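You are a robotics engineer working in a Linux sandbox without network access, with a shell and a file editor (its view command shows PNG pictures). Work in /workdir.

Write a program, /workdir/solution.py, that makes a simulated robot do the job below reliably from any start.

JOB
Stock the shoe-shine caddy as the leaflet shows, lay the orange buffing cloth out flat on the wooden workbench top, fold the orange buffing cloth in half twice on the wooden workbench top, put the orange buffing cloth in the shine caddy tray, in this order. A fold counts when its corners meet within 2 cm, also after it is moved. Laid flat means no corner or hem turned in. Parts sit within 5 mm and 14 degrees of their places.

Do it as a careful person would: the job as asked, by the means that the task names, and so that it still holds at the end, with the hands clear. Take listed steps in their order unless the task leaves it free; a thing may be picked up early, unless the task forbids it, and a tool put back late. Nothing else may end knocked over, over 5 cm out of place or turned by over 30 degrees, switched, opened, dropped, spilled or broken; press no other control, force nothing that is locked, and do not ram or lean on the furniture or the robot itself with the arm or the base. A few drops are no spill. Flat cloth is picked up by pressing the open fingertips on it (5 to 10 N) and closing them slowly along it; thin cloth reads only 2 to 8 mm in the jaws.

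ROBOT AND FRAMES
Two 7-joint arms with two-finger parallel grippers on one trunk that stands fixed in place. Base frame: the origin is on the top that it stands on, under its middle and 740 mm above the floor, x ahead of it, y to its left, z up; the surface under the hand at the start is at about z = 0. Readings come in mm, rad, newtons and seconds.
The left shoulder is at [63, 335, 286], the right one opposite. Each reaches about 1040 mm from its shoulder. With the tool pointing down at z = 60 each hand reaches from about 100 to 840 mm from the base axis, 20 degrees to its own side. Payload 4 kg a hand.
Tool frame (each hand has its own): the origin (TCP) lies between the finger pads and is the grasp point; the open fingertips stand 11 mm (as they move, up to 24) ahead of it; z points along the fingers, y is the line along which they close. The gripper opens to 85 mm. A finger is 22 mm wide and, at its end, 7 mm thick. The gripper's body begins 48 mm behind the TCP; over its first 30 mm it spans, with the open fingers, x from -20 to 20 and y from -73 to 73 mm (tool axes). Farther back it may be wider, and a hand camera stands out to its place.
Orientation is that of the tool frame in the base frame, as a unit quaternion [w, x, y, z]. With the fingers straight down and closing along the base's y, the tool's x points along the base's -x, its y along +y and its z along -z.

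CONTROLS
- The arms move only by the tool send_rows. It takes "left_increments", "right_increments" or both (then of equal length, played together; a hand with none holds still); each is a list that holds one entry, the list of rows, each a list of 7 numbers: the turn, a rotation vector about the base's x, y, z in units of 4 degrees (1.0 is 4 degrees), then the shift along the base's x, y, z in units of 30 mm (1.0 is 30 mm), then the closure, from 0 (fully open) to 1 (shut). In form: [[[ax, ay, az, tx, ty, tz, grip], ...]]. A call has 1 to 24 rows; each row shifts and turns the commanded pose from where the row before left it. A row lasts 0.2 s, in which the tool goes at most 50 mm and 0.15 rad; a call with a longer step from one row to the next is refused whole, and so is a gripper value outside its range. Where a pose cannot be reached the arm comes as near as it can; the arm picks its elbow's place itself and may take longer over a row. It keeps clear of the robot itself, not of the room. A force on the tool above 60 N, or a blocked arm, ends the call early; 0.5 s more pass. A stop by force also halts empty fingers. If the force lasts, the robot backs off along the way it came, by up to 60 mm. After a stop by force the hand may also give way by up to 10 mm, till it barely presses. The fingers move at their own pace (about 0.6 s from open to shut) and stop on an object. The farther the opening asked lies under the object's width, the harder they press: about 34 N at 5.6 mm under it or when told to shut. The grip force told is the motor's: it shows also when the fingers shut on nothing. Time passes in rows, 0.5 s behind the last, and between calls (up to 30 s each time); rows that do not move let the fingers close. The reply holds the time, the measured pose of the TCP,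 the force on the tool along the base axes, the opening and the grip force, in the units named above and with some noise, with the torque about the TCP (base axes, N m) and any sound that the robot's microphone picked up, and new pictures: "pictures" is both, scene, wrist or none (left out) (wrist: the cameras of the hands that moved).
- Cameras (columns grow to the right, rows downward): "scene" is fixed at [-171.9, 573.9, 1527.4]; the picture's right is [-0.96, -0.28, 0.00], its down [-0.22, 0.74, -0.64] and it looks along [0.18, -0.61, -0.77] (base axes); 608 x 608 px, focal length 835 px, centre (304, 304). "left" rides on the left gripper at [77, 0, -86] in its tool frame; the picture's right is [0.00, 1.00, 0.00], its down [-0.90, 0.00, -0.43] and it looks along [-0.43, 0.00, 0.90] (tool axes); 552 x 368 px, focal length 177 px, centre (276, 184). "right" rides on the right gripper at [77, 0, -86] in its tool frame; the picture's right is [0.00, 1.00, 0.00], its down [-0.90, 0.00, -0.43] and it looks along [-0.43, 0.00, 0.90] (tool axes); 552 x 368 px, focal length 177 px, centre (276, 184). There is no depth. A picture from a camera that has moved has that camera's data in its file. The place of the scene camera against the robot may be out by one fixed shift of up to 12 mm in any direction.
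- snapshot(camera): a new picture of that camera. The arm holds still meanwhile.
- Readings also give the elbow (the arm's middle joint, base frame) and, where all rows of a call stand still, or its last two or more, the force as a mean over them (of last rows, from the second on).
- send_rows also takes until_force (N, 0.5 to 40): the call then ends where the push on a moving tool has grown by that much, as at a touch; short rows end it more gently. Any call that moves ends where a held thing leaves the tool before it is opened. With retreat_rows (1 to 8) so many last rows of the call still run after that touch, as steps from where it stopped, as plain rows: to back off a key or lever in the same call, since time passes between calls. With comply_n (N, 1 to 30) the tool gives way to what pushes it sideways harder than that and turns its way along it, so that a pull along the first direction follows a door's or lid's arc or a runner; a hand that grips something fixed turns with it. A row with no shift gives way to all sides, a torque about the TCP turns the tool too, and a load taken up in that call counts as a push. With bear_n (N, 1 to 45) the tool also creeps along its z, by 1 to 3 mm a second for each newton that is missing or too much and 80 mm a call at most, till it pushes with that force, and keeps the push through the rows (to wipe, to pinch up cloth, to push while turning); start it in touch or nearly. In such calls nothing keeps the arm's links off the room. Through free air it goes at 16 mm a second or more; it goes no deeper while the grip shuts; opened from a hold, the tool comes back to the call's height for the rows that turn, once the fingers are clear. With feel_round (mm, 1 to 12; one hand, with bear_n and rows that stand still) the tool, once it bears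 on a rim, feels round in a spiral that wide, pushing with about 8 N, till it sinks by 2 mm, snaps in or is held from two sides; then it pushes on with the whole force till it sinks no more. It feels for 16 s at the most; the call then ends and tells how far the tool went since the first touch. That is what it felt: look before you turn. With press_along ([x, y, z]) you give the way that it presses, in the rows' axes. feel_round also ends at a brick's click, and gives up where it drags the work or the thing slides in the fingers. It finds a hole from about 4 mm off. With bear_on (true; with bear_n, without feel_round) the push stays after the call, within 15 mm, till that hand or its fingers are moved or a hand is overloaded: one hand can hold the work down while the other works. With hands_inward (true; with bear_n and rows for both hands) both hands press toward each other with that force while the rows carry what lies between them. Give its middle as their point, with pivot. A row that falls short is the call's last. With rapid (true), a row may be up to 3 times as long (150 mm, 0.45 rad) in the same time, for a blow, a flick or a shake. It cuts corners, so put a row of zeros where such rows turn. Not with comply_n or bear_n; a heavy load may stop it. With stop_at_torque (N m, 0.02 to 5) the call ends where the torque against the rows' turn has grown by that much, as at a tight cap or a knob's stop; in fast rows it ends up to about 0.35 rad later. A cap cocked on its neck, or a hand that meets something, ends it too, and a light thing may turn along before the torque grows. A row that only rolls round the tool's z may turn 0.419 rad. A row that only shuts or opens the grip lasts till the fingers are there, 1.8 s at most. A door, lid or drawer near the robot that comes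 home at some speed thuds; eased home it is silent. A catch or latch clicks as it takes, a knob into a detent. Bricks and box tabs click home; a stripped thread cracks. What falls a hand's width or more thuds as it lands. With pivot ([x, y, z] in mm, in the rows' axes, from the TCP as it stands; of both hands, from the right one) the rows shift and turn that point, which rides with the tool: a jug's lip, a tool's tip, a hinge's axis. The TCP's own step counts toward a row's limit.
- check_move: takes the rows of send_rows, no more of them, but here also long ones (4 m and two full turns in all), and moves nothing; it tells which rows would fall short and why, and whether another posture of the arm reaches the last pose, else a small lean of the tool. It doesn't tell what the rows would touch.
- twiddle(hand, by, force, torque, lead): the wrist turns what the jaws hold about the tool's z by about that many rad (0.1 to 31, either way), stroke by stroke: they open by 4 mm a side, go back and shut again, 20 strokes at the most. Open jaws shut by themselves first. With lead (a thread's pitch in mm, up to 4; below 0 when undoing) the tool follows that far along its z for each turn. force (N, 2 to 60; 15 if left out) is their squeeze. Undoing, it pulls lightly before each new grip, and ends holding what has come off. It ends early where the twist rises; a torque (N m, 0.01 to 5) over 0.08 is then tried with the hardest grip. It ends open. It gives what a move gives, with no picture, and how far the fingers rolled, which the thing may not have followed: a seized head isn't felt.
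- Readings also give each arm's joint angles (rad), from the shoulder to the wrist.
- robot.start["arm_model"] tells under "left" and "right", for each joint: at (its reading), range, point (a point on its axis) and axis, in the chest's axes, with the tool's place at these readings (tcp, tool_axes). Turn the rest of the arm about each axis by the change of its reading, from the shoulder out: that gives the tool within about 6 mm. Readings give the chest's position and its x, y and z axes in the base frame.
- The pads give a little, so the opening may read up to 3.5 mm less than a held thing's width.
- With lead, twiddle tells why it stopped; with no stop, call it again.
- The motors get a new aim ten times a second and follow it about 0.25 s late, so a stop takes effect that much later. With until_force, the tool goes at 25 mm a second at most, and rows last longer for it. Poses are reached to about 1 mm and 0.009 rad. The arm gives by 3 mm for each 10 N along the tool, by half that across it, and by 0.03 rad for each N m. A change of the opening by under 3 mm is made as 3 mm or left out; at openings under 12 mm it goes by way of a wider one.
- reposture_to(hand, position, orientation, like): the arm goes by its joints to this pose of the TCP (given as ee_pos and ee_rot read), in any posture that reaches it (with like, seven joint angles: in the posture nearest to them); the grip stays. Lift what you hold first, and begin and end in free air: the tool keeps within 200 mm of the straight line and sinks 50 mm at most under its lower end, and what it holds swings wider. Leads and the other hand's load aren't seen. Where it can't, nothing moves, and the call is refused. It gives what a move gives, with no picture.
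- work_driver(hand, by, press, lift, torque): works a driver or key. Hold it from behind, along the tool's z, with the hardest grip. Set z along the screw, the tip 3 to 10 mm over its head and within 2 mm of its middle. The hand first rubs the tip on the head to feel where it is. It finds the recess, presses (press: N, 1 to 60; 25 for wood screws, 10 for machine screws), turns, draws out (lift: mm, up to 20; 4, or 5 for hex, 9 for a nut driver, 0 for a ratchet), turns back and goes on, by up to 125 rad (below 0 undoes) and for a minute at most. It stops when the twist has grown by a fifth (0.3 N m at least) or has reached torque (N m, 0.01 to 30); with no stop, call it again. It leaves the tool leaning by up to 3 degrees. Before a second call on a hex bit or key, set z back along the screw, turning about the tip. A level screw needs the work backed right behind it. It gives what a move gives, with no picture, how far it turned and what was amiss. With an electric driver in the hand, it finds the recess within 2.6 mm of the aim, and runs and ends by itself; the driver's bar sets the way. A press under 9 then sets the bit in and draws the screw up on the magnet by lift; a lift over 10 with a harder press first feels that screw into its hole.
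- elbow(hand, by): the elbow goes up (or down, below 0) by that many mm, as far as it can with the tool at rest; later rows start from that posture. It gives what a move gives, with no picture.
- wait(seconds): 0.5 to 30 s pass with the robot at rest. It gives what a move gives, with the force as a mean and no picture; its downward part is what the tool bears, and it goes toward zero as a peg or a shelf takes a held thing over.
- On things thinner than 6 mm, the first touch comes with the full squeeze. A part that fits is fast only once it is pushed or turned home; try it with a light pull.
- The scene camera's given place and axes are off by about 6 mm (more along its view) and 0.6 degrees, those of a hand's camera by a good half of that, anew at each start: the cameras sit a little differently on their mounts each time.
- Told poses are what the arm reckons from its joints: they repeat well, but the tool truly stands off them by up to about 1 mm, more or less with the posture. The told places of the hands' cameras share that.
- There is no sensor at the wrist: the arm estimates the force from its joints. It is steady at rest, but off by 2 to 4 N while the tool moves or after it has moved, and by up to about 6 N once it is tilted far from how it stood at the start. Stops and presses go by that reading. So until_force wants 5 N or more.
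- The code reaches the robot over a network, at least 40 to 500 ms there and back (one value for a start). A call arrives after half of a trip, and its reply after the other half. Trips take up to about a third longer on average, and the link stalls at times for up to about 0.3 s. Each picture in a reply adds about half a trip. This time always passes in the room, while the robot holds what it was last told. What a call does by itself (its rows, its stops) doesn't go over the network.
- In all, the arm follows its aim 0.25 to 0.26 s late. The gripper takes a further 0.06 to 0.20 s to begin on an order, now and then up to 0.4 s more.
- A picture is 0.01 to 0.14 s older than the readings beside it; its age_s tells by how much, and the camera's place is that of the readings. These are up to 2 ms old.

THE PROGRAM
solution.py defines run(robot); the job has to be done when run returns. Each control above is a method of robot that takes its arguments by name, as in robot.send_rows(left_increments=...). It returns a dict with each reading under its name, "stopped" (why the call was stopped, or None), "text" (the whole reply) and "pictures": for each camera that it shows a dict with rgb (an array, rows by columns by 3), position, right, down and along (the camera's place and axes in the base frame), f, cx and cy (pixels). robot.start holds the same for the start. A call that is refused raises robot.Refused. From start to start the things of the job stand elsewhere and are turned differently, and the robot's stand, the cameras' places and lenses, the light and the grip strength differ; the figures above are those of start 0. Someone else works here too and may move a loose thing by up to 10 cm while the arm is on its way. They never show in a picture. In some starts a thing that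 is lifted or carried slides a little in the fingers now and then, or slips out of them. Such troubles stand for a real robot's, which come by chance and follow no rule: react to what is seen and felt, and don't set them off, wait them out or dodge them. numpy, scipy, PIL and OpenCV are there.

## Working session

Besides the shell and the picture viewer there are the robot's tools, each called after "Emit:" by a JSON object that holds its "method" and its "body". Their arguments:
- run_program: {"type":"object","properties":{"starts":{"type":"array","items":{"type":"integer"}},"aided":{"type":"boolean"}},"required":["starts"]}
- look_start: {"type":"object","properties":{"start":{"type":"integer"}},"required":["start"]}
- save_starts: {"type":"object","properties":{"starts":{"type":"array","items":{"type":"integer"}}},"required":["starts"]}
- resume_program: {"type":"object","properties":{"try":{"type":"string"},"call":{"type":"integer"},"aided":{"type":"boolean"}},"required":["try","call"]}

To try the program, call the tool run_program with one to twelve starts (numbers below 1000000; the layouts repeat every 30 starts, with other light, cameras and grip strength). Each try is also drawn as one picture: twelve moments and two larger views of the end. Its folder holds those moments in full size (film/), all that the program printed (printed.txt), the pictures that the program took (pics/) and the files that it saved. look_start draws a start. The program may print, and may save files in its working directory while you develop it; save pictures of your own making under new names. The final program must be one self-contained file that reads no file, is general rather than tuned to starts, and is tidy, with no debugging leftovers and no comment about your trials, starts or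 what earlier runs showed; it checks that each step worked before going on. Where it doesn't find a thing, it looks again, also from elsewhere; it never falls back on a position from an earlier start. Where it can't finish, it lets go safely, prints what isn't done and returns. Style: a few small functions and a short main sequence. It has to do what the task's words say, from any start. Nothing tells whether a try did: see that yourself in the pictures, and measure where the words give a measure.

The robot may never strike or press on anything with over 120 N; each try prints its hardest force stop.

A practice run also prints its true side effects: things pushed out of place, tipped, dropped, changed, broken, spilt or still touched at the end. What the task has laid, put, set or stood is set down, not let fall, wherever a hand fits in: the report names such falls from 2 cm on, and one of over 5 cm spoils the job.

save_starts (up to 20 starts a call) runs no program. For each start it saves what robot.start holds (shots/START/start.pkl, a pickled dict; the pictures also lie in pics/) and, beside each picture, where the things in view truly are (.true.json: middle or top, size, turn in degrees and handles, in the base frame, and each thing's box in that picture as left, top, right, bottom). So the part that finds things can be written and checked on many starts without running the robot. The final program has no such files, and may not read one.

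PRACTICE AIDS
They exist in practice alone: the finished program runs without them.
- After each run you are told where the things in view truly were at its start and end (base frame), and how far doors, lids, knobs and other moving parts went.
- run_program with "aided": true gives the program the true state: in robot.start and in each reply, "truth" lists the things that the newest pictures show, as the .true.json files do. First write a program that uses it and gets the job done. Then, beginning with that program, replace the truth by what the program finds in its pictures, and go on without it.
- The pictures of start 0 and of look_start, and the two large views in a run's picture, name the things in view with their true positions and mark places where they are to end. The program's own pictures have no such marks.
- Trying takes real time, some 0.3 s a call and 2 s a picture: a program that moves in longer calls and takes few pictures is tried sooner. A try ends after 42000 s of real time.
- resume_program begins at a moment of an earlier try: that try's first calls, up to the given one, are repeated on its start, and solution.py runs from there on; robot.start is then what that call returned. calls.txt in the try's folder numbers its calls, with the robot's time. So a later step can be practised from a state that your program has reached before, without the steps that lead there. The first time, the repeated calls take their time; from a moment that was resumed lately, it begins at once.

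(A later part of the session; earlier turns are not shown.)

View /tmp/g1.png

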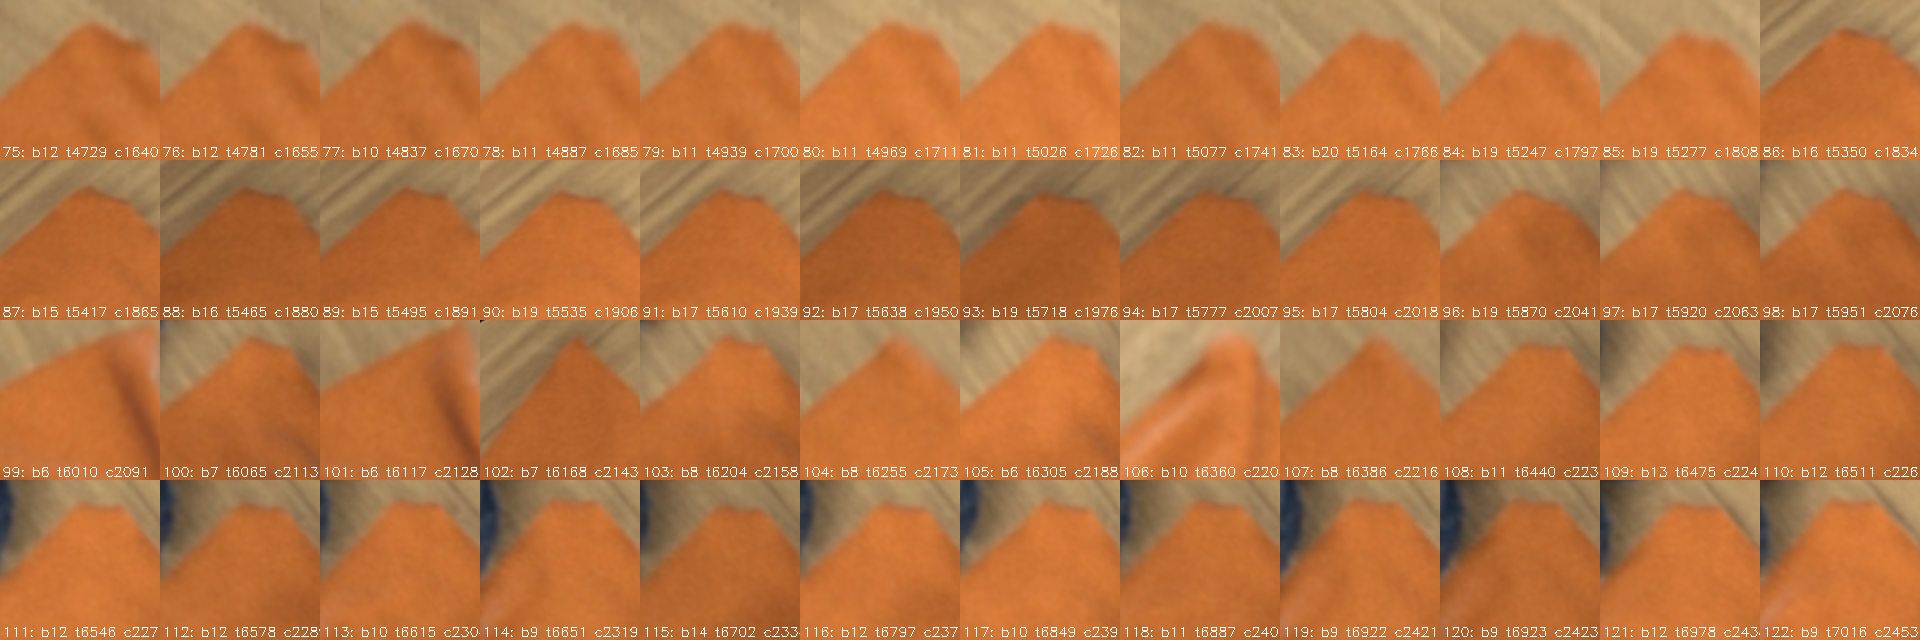

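```bash
cd /workdir; wc -l dev/p*; cat dev/p5_cloth*
```

```text
    18 dev/p0_head.py
   177 dev/p1_view.py
   302 dev/p2_arm.py
   352 dev/p3_find.py
   232 dev/p4_stock.py
    59 dev/p4b_leaflet.py
   749 dev/p5_cloth.py
    45 dev/p6_main.py
    13 dev/pics.py
  1947 total


# ---------------------------------------------------------------- seeing the cloth

SHORT, LONG = 294.0, 315.0
CLOTH = (SHORT * LONG) ** 0.5
SHARP = 9.5  # a corner of which more than this is missing from the outline is turned in
RAISED = 14.0  # a corner that stands higher than this is curled
PATIENCE = 7000  # seconds after which no new try at the cloth is begun
FOUR_LAYERS = 3.6  # the shut fingers read more than this on four layers, and less on three


def cloth_outline(view, bench):
    """The largest orange patch on the bench or in the tray, as evenly spaced points that run anticlockwise round it."""
    image = ((view.tones - bench.wood) @ np.float32([1, 0.6, 0, 0])) * view.free
    for z in (3, 24):
        orange = cv2.GaussianBlur(view.at(image, PLAN.points + UP * (z - 3)), (0, 0), 0.6) * bench.top
        mask = largest_patch(ndimage.binary_opening(orange > 0.3, iterations=6))
        if mask.sum() * PLAN.cell ** 2 < 0.05 * CLOTH ** 2:
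            return None
        if not in_caddy(bench.caddy, PLAN.points[mask].mean(0)):
            break
    mask = largest_patch(ndimage.binary_opening(orange > (0.42 + z / 150) * np.median(orange[mask]), iterations=2))
    contour = max(cv2.findContours(mask.astype(np.uint8), cv2.RETR_EXTERNAL, cv2.CHAIN_APPROX_NONE)[0], key=len)
    ring = PLAN.place(ndimage.gaussian_filter1d(contour[:, 0].astype(float), 1.0, axis=0, mode='wrap'))
    run = np.r_[0, np.cumsum(np.linalg.norm(np.roll(ring, -1, 0) - ring, axis=1))]
    even = np.arange(0, run[-1], 2.0)
    ring = np.stack([np.interp(even, run[:-1], ring[:, k], period=run[-1]) for k in range(3)], 1)
    return ring if area_of(ring) > 0 else ring[::-1]


def area_of(ring):
    return np.cross(ring, np.roll(ring, -1, 0))[:, 2].sum() / 2


def tips_of(ring):
    """The outline's points that stick out: the index of each, its inward bearing and its odds of being a corner."""
    def opening(near, far):
        ahead, behind = np.roll(ring, -far, 0) - np.roll(ring, -near, 0), np.roll(ring, far, 0) - np.roll(ring, near, 0)
        return np.arctan2(np.cross(ahead, behind)[:, 2], dot(ahead, behind)) % (2 * np.pi), ahead

    sharp, (wide, ahead) = opening(0, 12)[0], opening(4, 16)
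    odds = 2.5 - 1.6 * np.maximum(sharp, 1.6) + 0.3 * np.exp(-((wide - np.pi / 2) / 0.4) ** 2)
    picks = np.flatnonzero((sharp == ndimage.minimum_filter1d(sharp, 21, mode='wrap')) & (sharp < max(2.6, sharp.min() + 0.1)))
    return [(k, bearing(ahead[k]) + wide[k] / 2, odds[k]) for k in picks]


def hem_odds(ring, first, last):
    """The log odds that two tips are the corners of one hem: best if they are sharp and a long straight edge joins them."""
    edge = min((np.roll(ring, -i, 0)[:(j - i) % len(ring) + 1] for i, j in permutations((first[0], last[0]))), key=len)
    length, bent = np.linalg.norm(edge[-1] - edge[0]), np.ptp(edge @ np.cross(UP, unit(edge[-1] - edge[0])))
    return first[2] + last[2] + min(length, 290) / 80 - max(length - LONG - 3, 0) / 10 - 0.9 * np.log(bent + 3) - 9 * (length < 160)


def side_of(ring, a, b, reach):
    """The straight line, as a point and a direction, that the outline follows from near a to near b."""
    way = unit(b - a)
    share, off = (ring - a) @ way / np.linalg.norm(b - a), (ring - a) @ np.cross(UP, way)
    near = ring[(abs(off) < reach) & (abs(share - 0.5) < 0.42)]
    if len(near) < 15:
        return a, way
    return near.mean(0), np.linalg.svd(near - near.mean(0), full_matrices=False)[2][0]


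class Sheet:
    """The cloth's outline, with the four-sided figure that fits it and how far the two differ."""

    def __init__(self, ring):
        corners = np.array([at_height(p, 3) for p in cv2.boxPoints(cv2.minAreaRect(ring[:, :2].astype(np.float32)))])
        corners = corners if area_of(corners) > 0 else corners[::-1]
        for reach in (30, 14, 8):
            sides = [side_of(ring, corners[k - 1], corners[k], reach) for k in range(4)]
            corners = np.array([p + d * np.cross(q - p, e)[2] / (np.cross(d, e)[2] + 1e-9)
                                for (p, d), (q, e) in zip(sides, sides[1:] + sides[:1])])
        edges = np.roll(corners, -1, 0) - corners
        self.ring, self.corners, self.middle = ring, corners, ring.mean(0)
        self.share, self.sides = area_of(ring) / CLOTH ** 2, np.linalg.norm(edges, axis=1)
        self.blunt = np.linalg.norm(ring - corners[:, None], axis=-1).min(1)
        off = abs(np.cross(unit(edges), ring[:, None] - corners)[..., 2])
        self.ragged = np.array([off[off.argmin(1) == k, k].max(initial=0) for k in range(4)])
        self.lacking = self.short_of([SHORT, LONG])
        self.flaws = self.lacking + 2 * np.maximum(self.ragged - 7, 0)

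    def short_of(self, size):
        return min((np.tile(pair, 2) - self.sides for pair in permutations(size)), key=np.linalg.norm)

    def fits(self, size, under, over, blunt, ragged):
        """Whether the outline is a rectangle of that size, within these limits."""
        lacking = self.short_of(size)
        return -over < lacking.min() and lacking.max() < under and self.blunt.max() < blunt and self.ragged.max() < ragged

    def is_whole(self, lacking, blunt, ragged):
        return self.fits([SHORT, LONG], lacking, 25, blunt, ragged)

    def is_spread(self):
        return self.is_whole(80, 48, 45)

    def is_flat(self):
        return self.is_whole(14, SHARP, 11)

    def side(self, k):
        return self.corners[[k, (k + 1) % 4]]

    def axis(self, way, diagonal=False):
        """The back and the front end of the middle line or diagonal that reaches farthest that way."""
        ends = self.corners if diagonal else (self.corners + np.roll(self.corners, 1, 0)) / 2
        return max(((ends[k - 2], ends[k]) for k in range(4)), key=lambda pair: (pair[1] - pair[0]) @ way)

    def misfit(self, middle, way, diagonal):
        """How far the cloth is from lying there with such an axis."""
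        back, front = self.axis(way, diagonal)
        return np.linalg.norm((self.middle - middle)[:2]) + 100 * np.linalg.norm(unit(front - back) - way)

    def length(self, way):
        return np.linalg.norm(np.subtract(*self.axis(way)))


def look_down(hands, bench, point, height):
    """Takes a picture with the right hand's camera that high over the point."""
    left, right = hands
    turns = np.arange(-2, 3) * np.pi / 4
    rot = turn(LEANS)[:, None] @ pointing(bearing(right.shoulder - point) + turns)
    pos = at_height(point, height) - rot @ [162 - height / 4, 0, -86]
    merit = np.minimum(right.room(pos, rot, OPEN, bench.solids + [left.at_rest()]), 20) * 3
    best = np.unravel_index((merit - 100 * abs(rot[..., 2, 0]) - 20 * abs(rot[..., 2, 1]) - 4 * abs(turns)).argmax(), merit.shape)
    take_places(hands, {right: (pos[best], rot[best])})
    return right.look()


def find_cloth(hands, bench, guess, height=525):
    """Looks down on the cloth from over its middle."""
    others = [bench.middle + bench.frame.axes @ [u, v, 0] for u, v in ((0, 0), (0, -200), (300, -200))]
    for _ in range(6):
        ring = cloth_outline(look_down(hands, bench, guess, height), bench)
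        if ring is not None and np.linalg.norm((ring.mean(0) - guess)[:2]) < 70:
            return Sheet(ring)
        if ring is None and not others:
            break
        guess = others.pop(0) if ring is None else ring.mean(0)
    raise Unfinished('the cloth is not to be seen')


def measure_brink(hands, bench):
    """Gives the left hand a resting place well away from the brink, and measures the bench's edge there from close by."""
    left, brink = hands[0], bench.brink
    rests = [(at_height(left.shoulder + 320 * heading(angle), 430), pointing(angle + 2.17)) for angle in np.radians([-90, -60, -30])]
    left.rest = max(rests, key=lambda rest: 20 * min(left.room(*rest, OPEN, bench.solids), 10) + min(
        np.linalg.norm((rest[0] - place)[:2]) for place in (brink.origin, bench.middle)))
    view, edge = look_down(hands, bench, brink.world([-40, 0, 0]), 420), line([0, -80, 0], [0, 80, 0], 40)
    (by,), _ = fit_edges(lambda x: [view.drawn(placed(edge, brink.axes, brink.world([x[0], 0, 0])))], [0], [20], [view.edges], (9, 4, 2))
    note('brink', bench.caddy.local(brink.world([by, 0, 0])), _)
    bench.brink = Frame(*brink.world([by, 0, 0])[:2], brink.yaw)


# ---------------------------------------------------------------- carrying the cloth

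class Pinch:
    """A place to pinch: the point where the ridge comes to stand, its bearing and the opening to start from.

    Slant is the angle between the ridge and the cloth's trail when it is laid; leeway lists other turns that will do.
< truncated lines 212-532 >
...rther out it seems to lie when it is seen from low down."""
    corner, out = sheet.corners[k], unit(sheet.corners[k] - sheet.middle)
    view = look_from(hands[1], at_height(corner - 150 * out, 70), bearing(out), bench.solids + [hands[0].at_rest()])
    ring = cloth_outline(view, bench)
    if ring is None:
        return 0
    low, high = ((points @ out - np.maximum(abs(np.cross(points - corner, out)[:, 2]) - 25, 0)).max() for points in (ring, sheet.ring))
    note('tip', corner, view, low - high, (corner - view.eye) @ out / view.eye[2])
    return 3 + (low - high) / max((corner - view.eye) @ out / view.eye[2] - 0.3, 0.5)


def tug(hands, bench, a, b):
    """Presses the shut fingertips on the two ends of a hem and strokes outward, which draws its pleats out."""
    along = unit(b - a)
    for inset in (18, 55, 95):
        spots = [Pinch(corner + inset * np.cross(UP, along) + 24 * way, bearing(way), 0, leeway=np.array([1, -1, 2]) * np.pi / 4)
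                 for corner, way in ((a, along), (b, -along))]
        carry = get_ready(hands, touches_for(hands, spots, bench.solids))
        if carry:
            break
    if carry and press_on(carry, 6):
        move({hand: (hand.pos - 16 * heading(spot.ridge), hand.rot) for hand, spot in zip(carry.poses, spots)}, step=3, bear_n=5)
        lift_off(hands)
    rise(hands, bench.solids)


def is_near(point, others):
    return any(np.linalg.norm(point - other) < 75 for other in others)


def wipe_corners(hands, bench, sheet, held):
    """Wipes out the corners that are blunt, and those that were held if a side falls short there."""
    rough = [k for k in range(4) if sheet.blunt[k] > SHARP or max(sheet.lacking[[k - 1, k]]) > 15 and is_near(sheet.corners[k], held)]
    for k in rough:
        wipe_corner(hands, bench, sheet, k)
    if rough:
        sheet = find_cloth(hands, bench, sheet.middle)
        note('flat', sheet, 'w')
    return sheet


def uncurl_corners(hands, bench, sheet, suspects):
    """Looks at these corners from low down and uncurls those that stand up."""
    for _ in range(3):
        raised = [k for k in range(4) if is_near(sheet.corners[k], suspects) and tip_height(hands, bench, sheet, k) > RAISED]
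        rise(hands, bench.solids)
        if not raised or not sheet.is_spread():
            break
        for k in raised:
            uncurl(hands, bench, sheet, k)
        suspects, sheet = sheet.corners[raised], find_cloth(hands, bench, sheet.middle)
        note('flat', sheet, 'u')
    return sheet


def tug_hems(hands, bench, sheet):
    """Tugs the hems that are short or ragged, the worst first, for as long as that helps."""
    stubborn = []
    for _ in range(6):
        sides = [k for k in np.argsort(-sheet.flaws) if sheet.flaws[k] > 8 and not is_near(sheet.side(k).mean(0), stubborn)]
        if not sides or len(stubborn) + sheet.is_flat() > 1 or not sheet.is_whole(60, 15, 26):
            break
        tug(hands, bench, *sheet.side(sides[0]))
        before, sheet = sheet, find_cloth(hands, bench, sheet.middle)
        note('flat', sheet, 't')
        if before.flaws.sum() - sheet.flaws.sum() < max(4, before.flaws[sides[0]] / 4):
            stubborn.append(before.side(sides[0]).mean(0))
    return sheet


def smooth(hands, bench, sheet, held):
    """Wipes out the corners and tugs the hems of a cloth that lies nearly flat; once more if little is left to do."""
    for _ in range(2):
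        sheet = wipe_corners(hands, bench, sheet, held)
        sheet = tug_hems(hands, bench, uncurl_corners(hands, bench, sheet, sheet.corners[sheet.blunt > SHARP]))
        if sheet.is_flat():
            sheet = uncurl_corners(hands, bench, sheet, sheet.corners)
        if sheet.is_flat() or not sheet.is_whole(22, 15, 16):
            break
    return sheet


def stalled(shares):
    """Whether spreading has ceased to open the cloth."""
    return any(len(shares) > n and max(shares[-n:]) < min(shares[-n - 1] + 0.06, limit) for n, limit in ((3, 0.62), (5, 0.8)))


def flatten(hands, bench, sheet):
    """Spreads and smooths the cloth till its outline is that of the whole square.

    A heap, or cloth that stays doubled, is drawn out first. A corner or hem that stays turned under is flipped to the top.
    """
    held, shares, heaps, misses, slips = [], [], 0, 0, 0
    while hands[1].time < PATIENCE:
        shares, heaps, deeper = shares + [sheet.share], (heaps + 1) * (sheet.share < 0.28), 7 * (slips % 3)
        carry = not heaps and not stalled(shares) and get_ready(
            hands, misses % 4 == 2 and spreads(hands, bench, sheet, held, deeper, flip=True) or spreads(hands, bench, sheet, held, deeper))
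        if not carry:
            carry, shares = get_ready(hands, drags(hands, bench, sheet, held, top_only=heaps % 5 > 2 or stalled(shares))), []
        require(carry, 'no edge of the cloth is within reach')
        done = lay_down(carry)
        held = [pos for pos, _ in carry.at(-1 if done else 1).values()]
        rise(hands, bench.solids)
        sheet = find_cloth(hands, bench, carry.lane.world([-CLOTH / 2, 0, 0]) if done else sheet.middle)
        note('flat', sheet, ('Fs'[carry.pressed] if carry.taut else 'dD'[carry.gap == 36]) + 'x' * (not done))
        if done and sheet.is_spread():
            sheet = smooth(hands, bench, sheet, held)
            if sheet.is_flat():
                return sheet
        misses, slips = (misses + done) * (sheet.share > 0.76), (slips + 1) * (not done)
    raise Unfinished('the cloth does not lie flat')


def fold_once(hands, bench, sheet):
    """Lifts the cloth by the ends of a middle line and lays it down doubled. Returns the strip and the way its hems face."""
    lanes = [(merit - 40 * abs(lane.axes[:, 0] @ bench.brink.axes[:, 0]), lane) for merit, lane in lanes_on(bench, 75, range(0, 360, 30), (0, -60, -110))]
    carries = []
    for k, roll in product(range(4), (0.4, 0.2, 0)):
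        ends = sheet.side(k).mean(0), sheet.side(k - 2).mean(0)
        pinches = [Pinch(end + 14 * unit(other - end), bearing(other - end), 40) for end, other in permutations(ends)]
        laying = trailing((sheet.sides[k] - 40) / 2 + 6, 12, roll)
        for carry in carries_to([(merit + 200 * roll, lane) for merit, lane in lanes], hands, pinches, laying, bench):
            carry.size = (SHORT / 2, LONG) if sheet.sides[[k, k - 2]].mean() < sheet.sides.mean() else (LONG / 2, SHORT)
            carries.append(carry)
    carry = get_ready(hands, carries)
    require(carry and lay_down(carry), 'the cloth did not stay in hand for its first fold')
    rise(hands, bench.solids)
    strip = find_cloth(hands, bench, carry.lane.world([-65, 0, 0]))
    note('f1', strip, carry.lane)
    require(strip.fits(carry.size, 15, 9, 12, 11), 'the corners of the first fold do not meet')
    return strip, -carry.lane.axes[:, 0]


# ---------------------------------------------------------------- at the bench's edge

# Rows of the fingertips' place and the hand's roll.
TAKING = [(110, 0, 230, 0.55), (90, 0, 100, 1.0), (60, 0, 4, 1.4), (-18, 0, 4, 1.4)]
FOLDING = [(0, 0, 14, 1.15), (-10, 0, 30, 0.8), (-45, 0, 66, 0.2), (-68, 0, 84, -0.05), (-96, 0, 84, -0.3), (-124, 0, 54, -0.65),
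           (-150, 0, 29, -0.8)]
LIFTING = [(0, 0, 14, 1.15), (-8, 0, 50, 0.9), (-55, 0, 160, 0.4), (-110, 0, 330, 0)]
STOWING = [(-290, -50, 365, 0.3), (-255, -48, 275, 0.4), (-200, -30, 210, 0.55), (-110, -8, 125, 0.75), (-30, 0, 62, 0.85),
           (0, 0, 47, 0.85)]


def slides(hands, bench, middle, out, stations):
    """The ways to press on the middle of folded cloth and slide it through stations, each a place by the brink and a turn."""
    pinch = Pinch(middle, bearing(out) + np.pi / 2, 70, level=4)
    stations = [(*bench.brink.local(middle)[:2], 0)] + stations
    x, y, turns = np.concatenate([np.linspace(a, b, 4)[1:] for a, b in zip(stations, stations[1:])]).T
    points = bench.brink.world(np.c_[x, y, 0 * x + pinch.point[2]])
    return carries_for(hands, [pinch], [(points, turns, 0 * points)], bench.solids)


def slide(carry):
    (hand, (pos, rot)), = carry.poses.items()
    if press_on(carry, 7):
        for place, axes in zip(pos[2:], rot[2:]):
            move({hand: (at_height(place, hand.pos[2]), axes)}, step=14, angle=0.06, bear_n=6)
    shift([hand], 30 * UP, step=10)
    return rot[-1] @ rot[1].T


def bring_to_brink(hands, bench, sheet, out, overhang, diagonal=False):
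    """Turns and slides folded cloth till the side or corner that points that way overhangs the bench's edge.

    Returns the frame in which to grip it, the cloth's length behind the grip and its length in the grip.
    """
    brink, length = bench.brink, 0
    for _ in range(7):
        back, front = sheet.axis(out, diagonal)
        out, length = unit(front - back), np.linalg.norm(front - back) if brink.local(front)[0] < 0 or not length else length
        angle, (x, y, _) = wrapped(brink.yaw - bearing(out)), brink.local(back + length * out)
        if abs(angle) < 0.1 and abs(x - overhang) < 5 and abs(y) < 8:
            return Frame(*(back + (length + 4 - x) * out)[:2], bearing(out)), length + 4 - x, x - 4
        middle = back + length / 2 * out
        halt = max(brink.local(middle)[0], -200 - length / 2)
        ways = [[(halt, 0, angle), (overhang - length / 2, 0, angle)]] if abs(angle) < 0.4 else []
        ways += [[(min(halt, limit), 0, share * angle)] for share in (1, 0.5) for limit in (-180, -260, -340)]
        carry = next(filter(None, (get_ready(hands, slides(hands, bench, middle, out, way)) for way in ways)), None)
        require(carry, 'the folded cloth is out of reach')
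        turned = slide(carry) @ out
        rise(hands, bench.solids)
        (pos, _), = carry.at(-1).values()
        sheet = find_cloth(hands, bench, pos, 180 + length)
        out = turned if sheet.misfit(pos, turned, diagonal) < sheet.misfit(middle, out, diagonal) + 25 else out
        note('slid', sheet, brink)
    raise Unfinished('the folded cloth does not slide to the edge of the bench')


def rolled(frame, rows, facing, pitch=0.0):
    """The poses for rows of the fingertips' place in the frame and of the roll that points them back along its x."""
    rows = np.array(rows, float)
    rots = turn(times(rows[:, 3], frame.axes[:, 1])) @ pointing(frame.yaw + facing * np.pi / 2, pitch)
    return list(zip(frame.world(rows[:, :3]) - tip_ahead(0) * rots[..., 2], rots))


def ease_of(hand, poses, solids):
    """The room that a way leaves, less a toll if the wrist comes near its stop or has to go right round."""
    pos, rot = poses_along(hand, poses)
    twist = hand.posture(pos, rot)[1][:, 6]
    return min(hand.room(pos, rot, 10, solids).min(), 15) - 30 * max(*abs(twist), 2.4) - 100 * (np.ptp(twist) > 4.5)


def follow(hand, poses, **options):
    return move(*({hand: pose} for pose in poses), **options)


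def shut_upward(hand):
    """Shuts the fingers so that the lower tip rises straight up, behind any cloth that droops over it."""
    gaps, lower = np.linspace(OPEN, 0, 15)[1:], -np.sign(hand.rot[2, 1]) * hand.rot[:, 1]
    tips = times(tip_ahead(gaps) - tip_ahead(OPEN), hand.rot[:, 2]) + times((gaps - OPEN) / 2, lower)
    return send({hand: [(hand.pos - at_height(tip, 0), hand.rot) for tip in tips]}, {hand: gaps})


def take_by_faces(hand, ways, solids):
    """Grips the cloth that overhangs the bench, on the easiest of these ways that the arm can follow, and goes that way."""
    hand.opening = OPEN
    for way in sorted(ways, key=lambda way: -ease_of(hand, way, solids))[:5]:
        if swing(hand, *way[0]) and can_move(*({hand: pose} for pose in way[1:])):
            held = follow(hand, way[1:len(TAKING) - 1], step=20) and follow(hand, way[len(TAKING) - 1:len(TAKING)], step=20)
            held = held and shut_upward(hand) and holds_cloth(hand)
            note('at', 'grip', CTX['bench'].brink)
            return held and follow(hand, way[len(TAKING):], step=20, angle=0.06) and holds_cloth(hand)
    return False


def slip_out(hand, solids):
    grip([hand], 16, 3)
    shift([hand], -45 * hand.rot[:, 2], step=8)
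    rise([hand], solids)


def fold_again(hands, bench, strip, hems):
    """Takes one end of the strip at the bench's edge and lays it on the other. Returns the packet and the way its loose corners face."""
    right, hem_side = hands[1], np.sign(hems @ bench.brink.axes[:, 1] + 0.01)
    frame, behind, depth = bring_to_brink(hands, bench, strip, hem_side * np.cross(hems, UP), 25)
    rows = np.add(TAKING + FOLDING + [(depth - behind - 3, 0, 15, -0.8)], [0, 12 * hem_side, 0, 0])
    pitches = np.where(rows[:, 2] > 80, 0.03, 0.015)  # the wrist has to lean clear of its own shoulder
    ways = [rolled(frame, rows, facing, size * side * pitches) for size, side, facing in product(range(1, 12), (1, -1), (1, -1))]
    require(take_by_faces(right, ways, bench.solids), 'the second fold did not come off')
    note('at', 'f2', bench.brink)
    slip_out(right, bench.solids)
    packet = find_cloth(hands, bench, frame.world([75 - behind, 0, 0]), 400)
    note('f2', packet, bench.brink)
    miss = 2 * packet.length(frame.axes[:, 0]) - strip.length(np.cross(hems, UP))
    require(-16 < miss < 12 and packet.fits([SHORT / 2, LONG / 2], 18, 10, 12, 11), 'the corners of the second fold do not meet')
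    return packet, frame.axes @ [-1, hem_side, 0]


def stow(hands, bench, packet, tips):
    """Takes the four loose corners together at the bench's edge, and trails the packet into the tray along a diagonal."""
    look_for_caddy(hands[1], bench)
    right, tray = hands[1], bench.caddy.world(TRAY)
    frame, behind, depth = bring_to_brink(hands, bench, packet, tips, 32, diagonal=True)
    lanes = [Frame(*(tray + (behind - depth) / 2 * heading(yaw))[:2], yaw) for yaw in bench.caddy.yaw + np.radians([135, 45, -135, -45])]
    down = max((rolled(lane, STOWING, facing) for lane in lanes for facing in (1, -1)), key=lambda way: ease_of(right, way, bench.solids))
    require(take_by_faces(right, [rolled(frame, TAKING + LIFTING, facing) for facing in (1, -1)], bench.solids)
            and right.gap > FOUR_LAYERS, 'the four corners did not come up together')
    halfway = right.shoulder + 300 * heading(np.mean([bearing(pos - right.shoulder) for pos in (right.pos, down[0][0])]))
    require(swing(right, at_height(halfway, 370), right.way((right.pos, right.rot), down[0], [0.5])[0][1]) and swing(right, *down[0])
            and follow(right, [down[1]] * 8, step=20) and right.gap > FOUR_LAYERS, 'the folded cloth did not get to the tray')
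    note('at', 'hang', lanes[0])
    follow(right, down[2:], step=16)
    note('at', 'laid', lanes[0])
    slip_out(right, bench.solids)
    packet = find_cloth(hands, bench, tray, 400)
    note('f3', packet, lanes[0])
    inside = abs(bench.caddy.local(packet.ring) - TRAY)[:, :2].max() < 108
    require(inside and packet.fits([SHORT / 2, LONG / 2], 22, 11, 14, 12), 'the cloth does not lie neatly in the tray')
```

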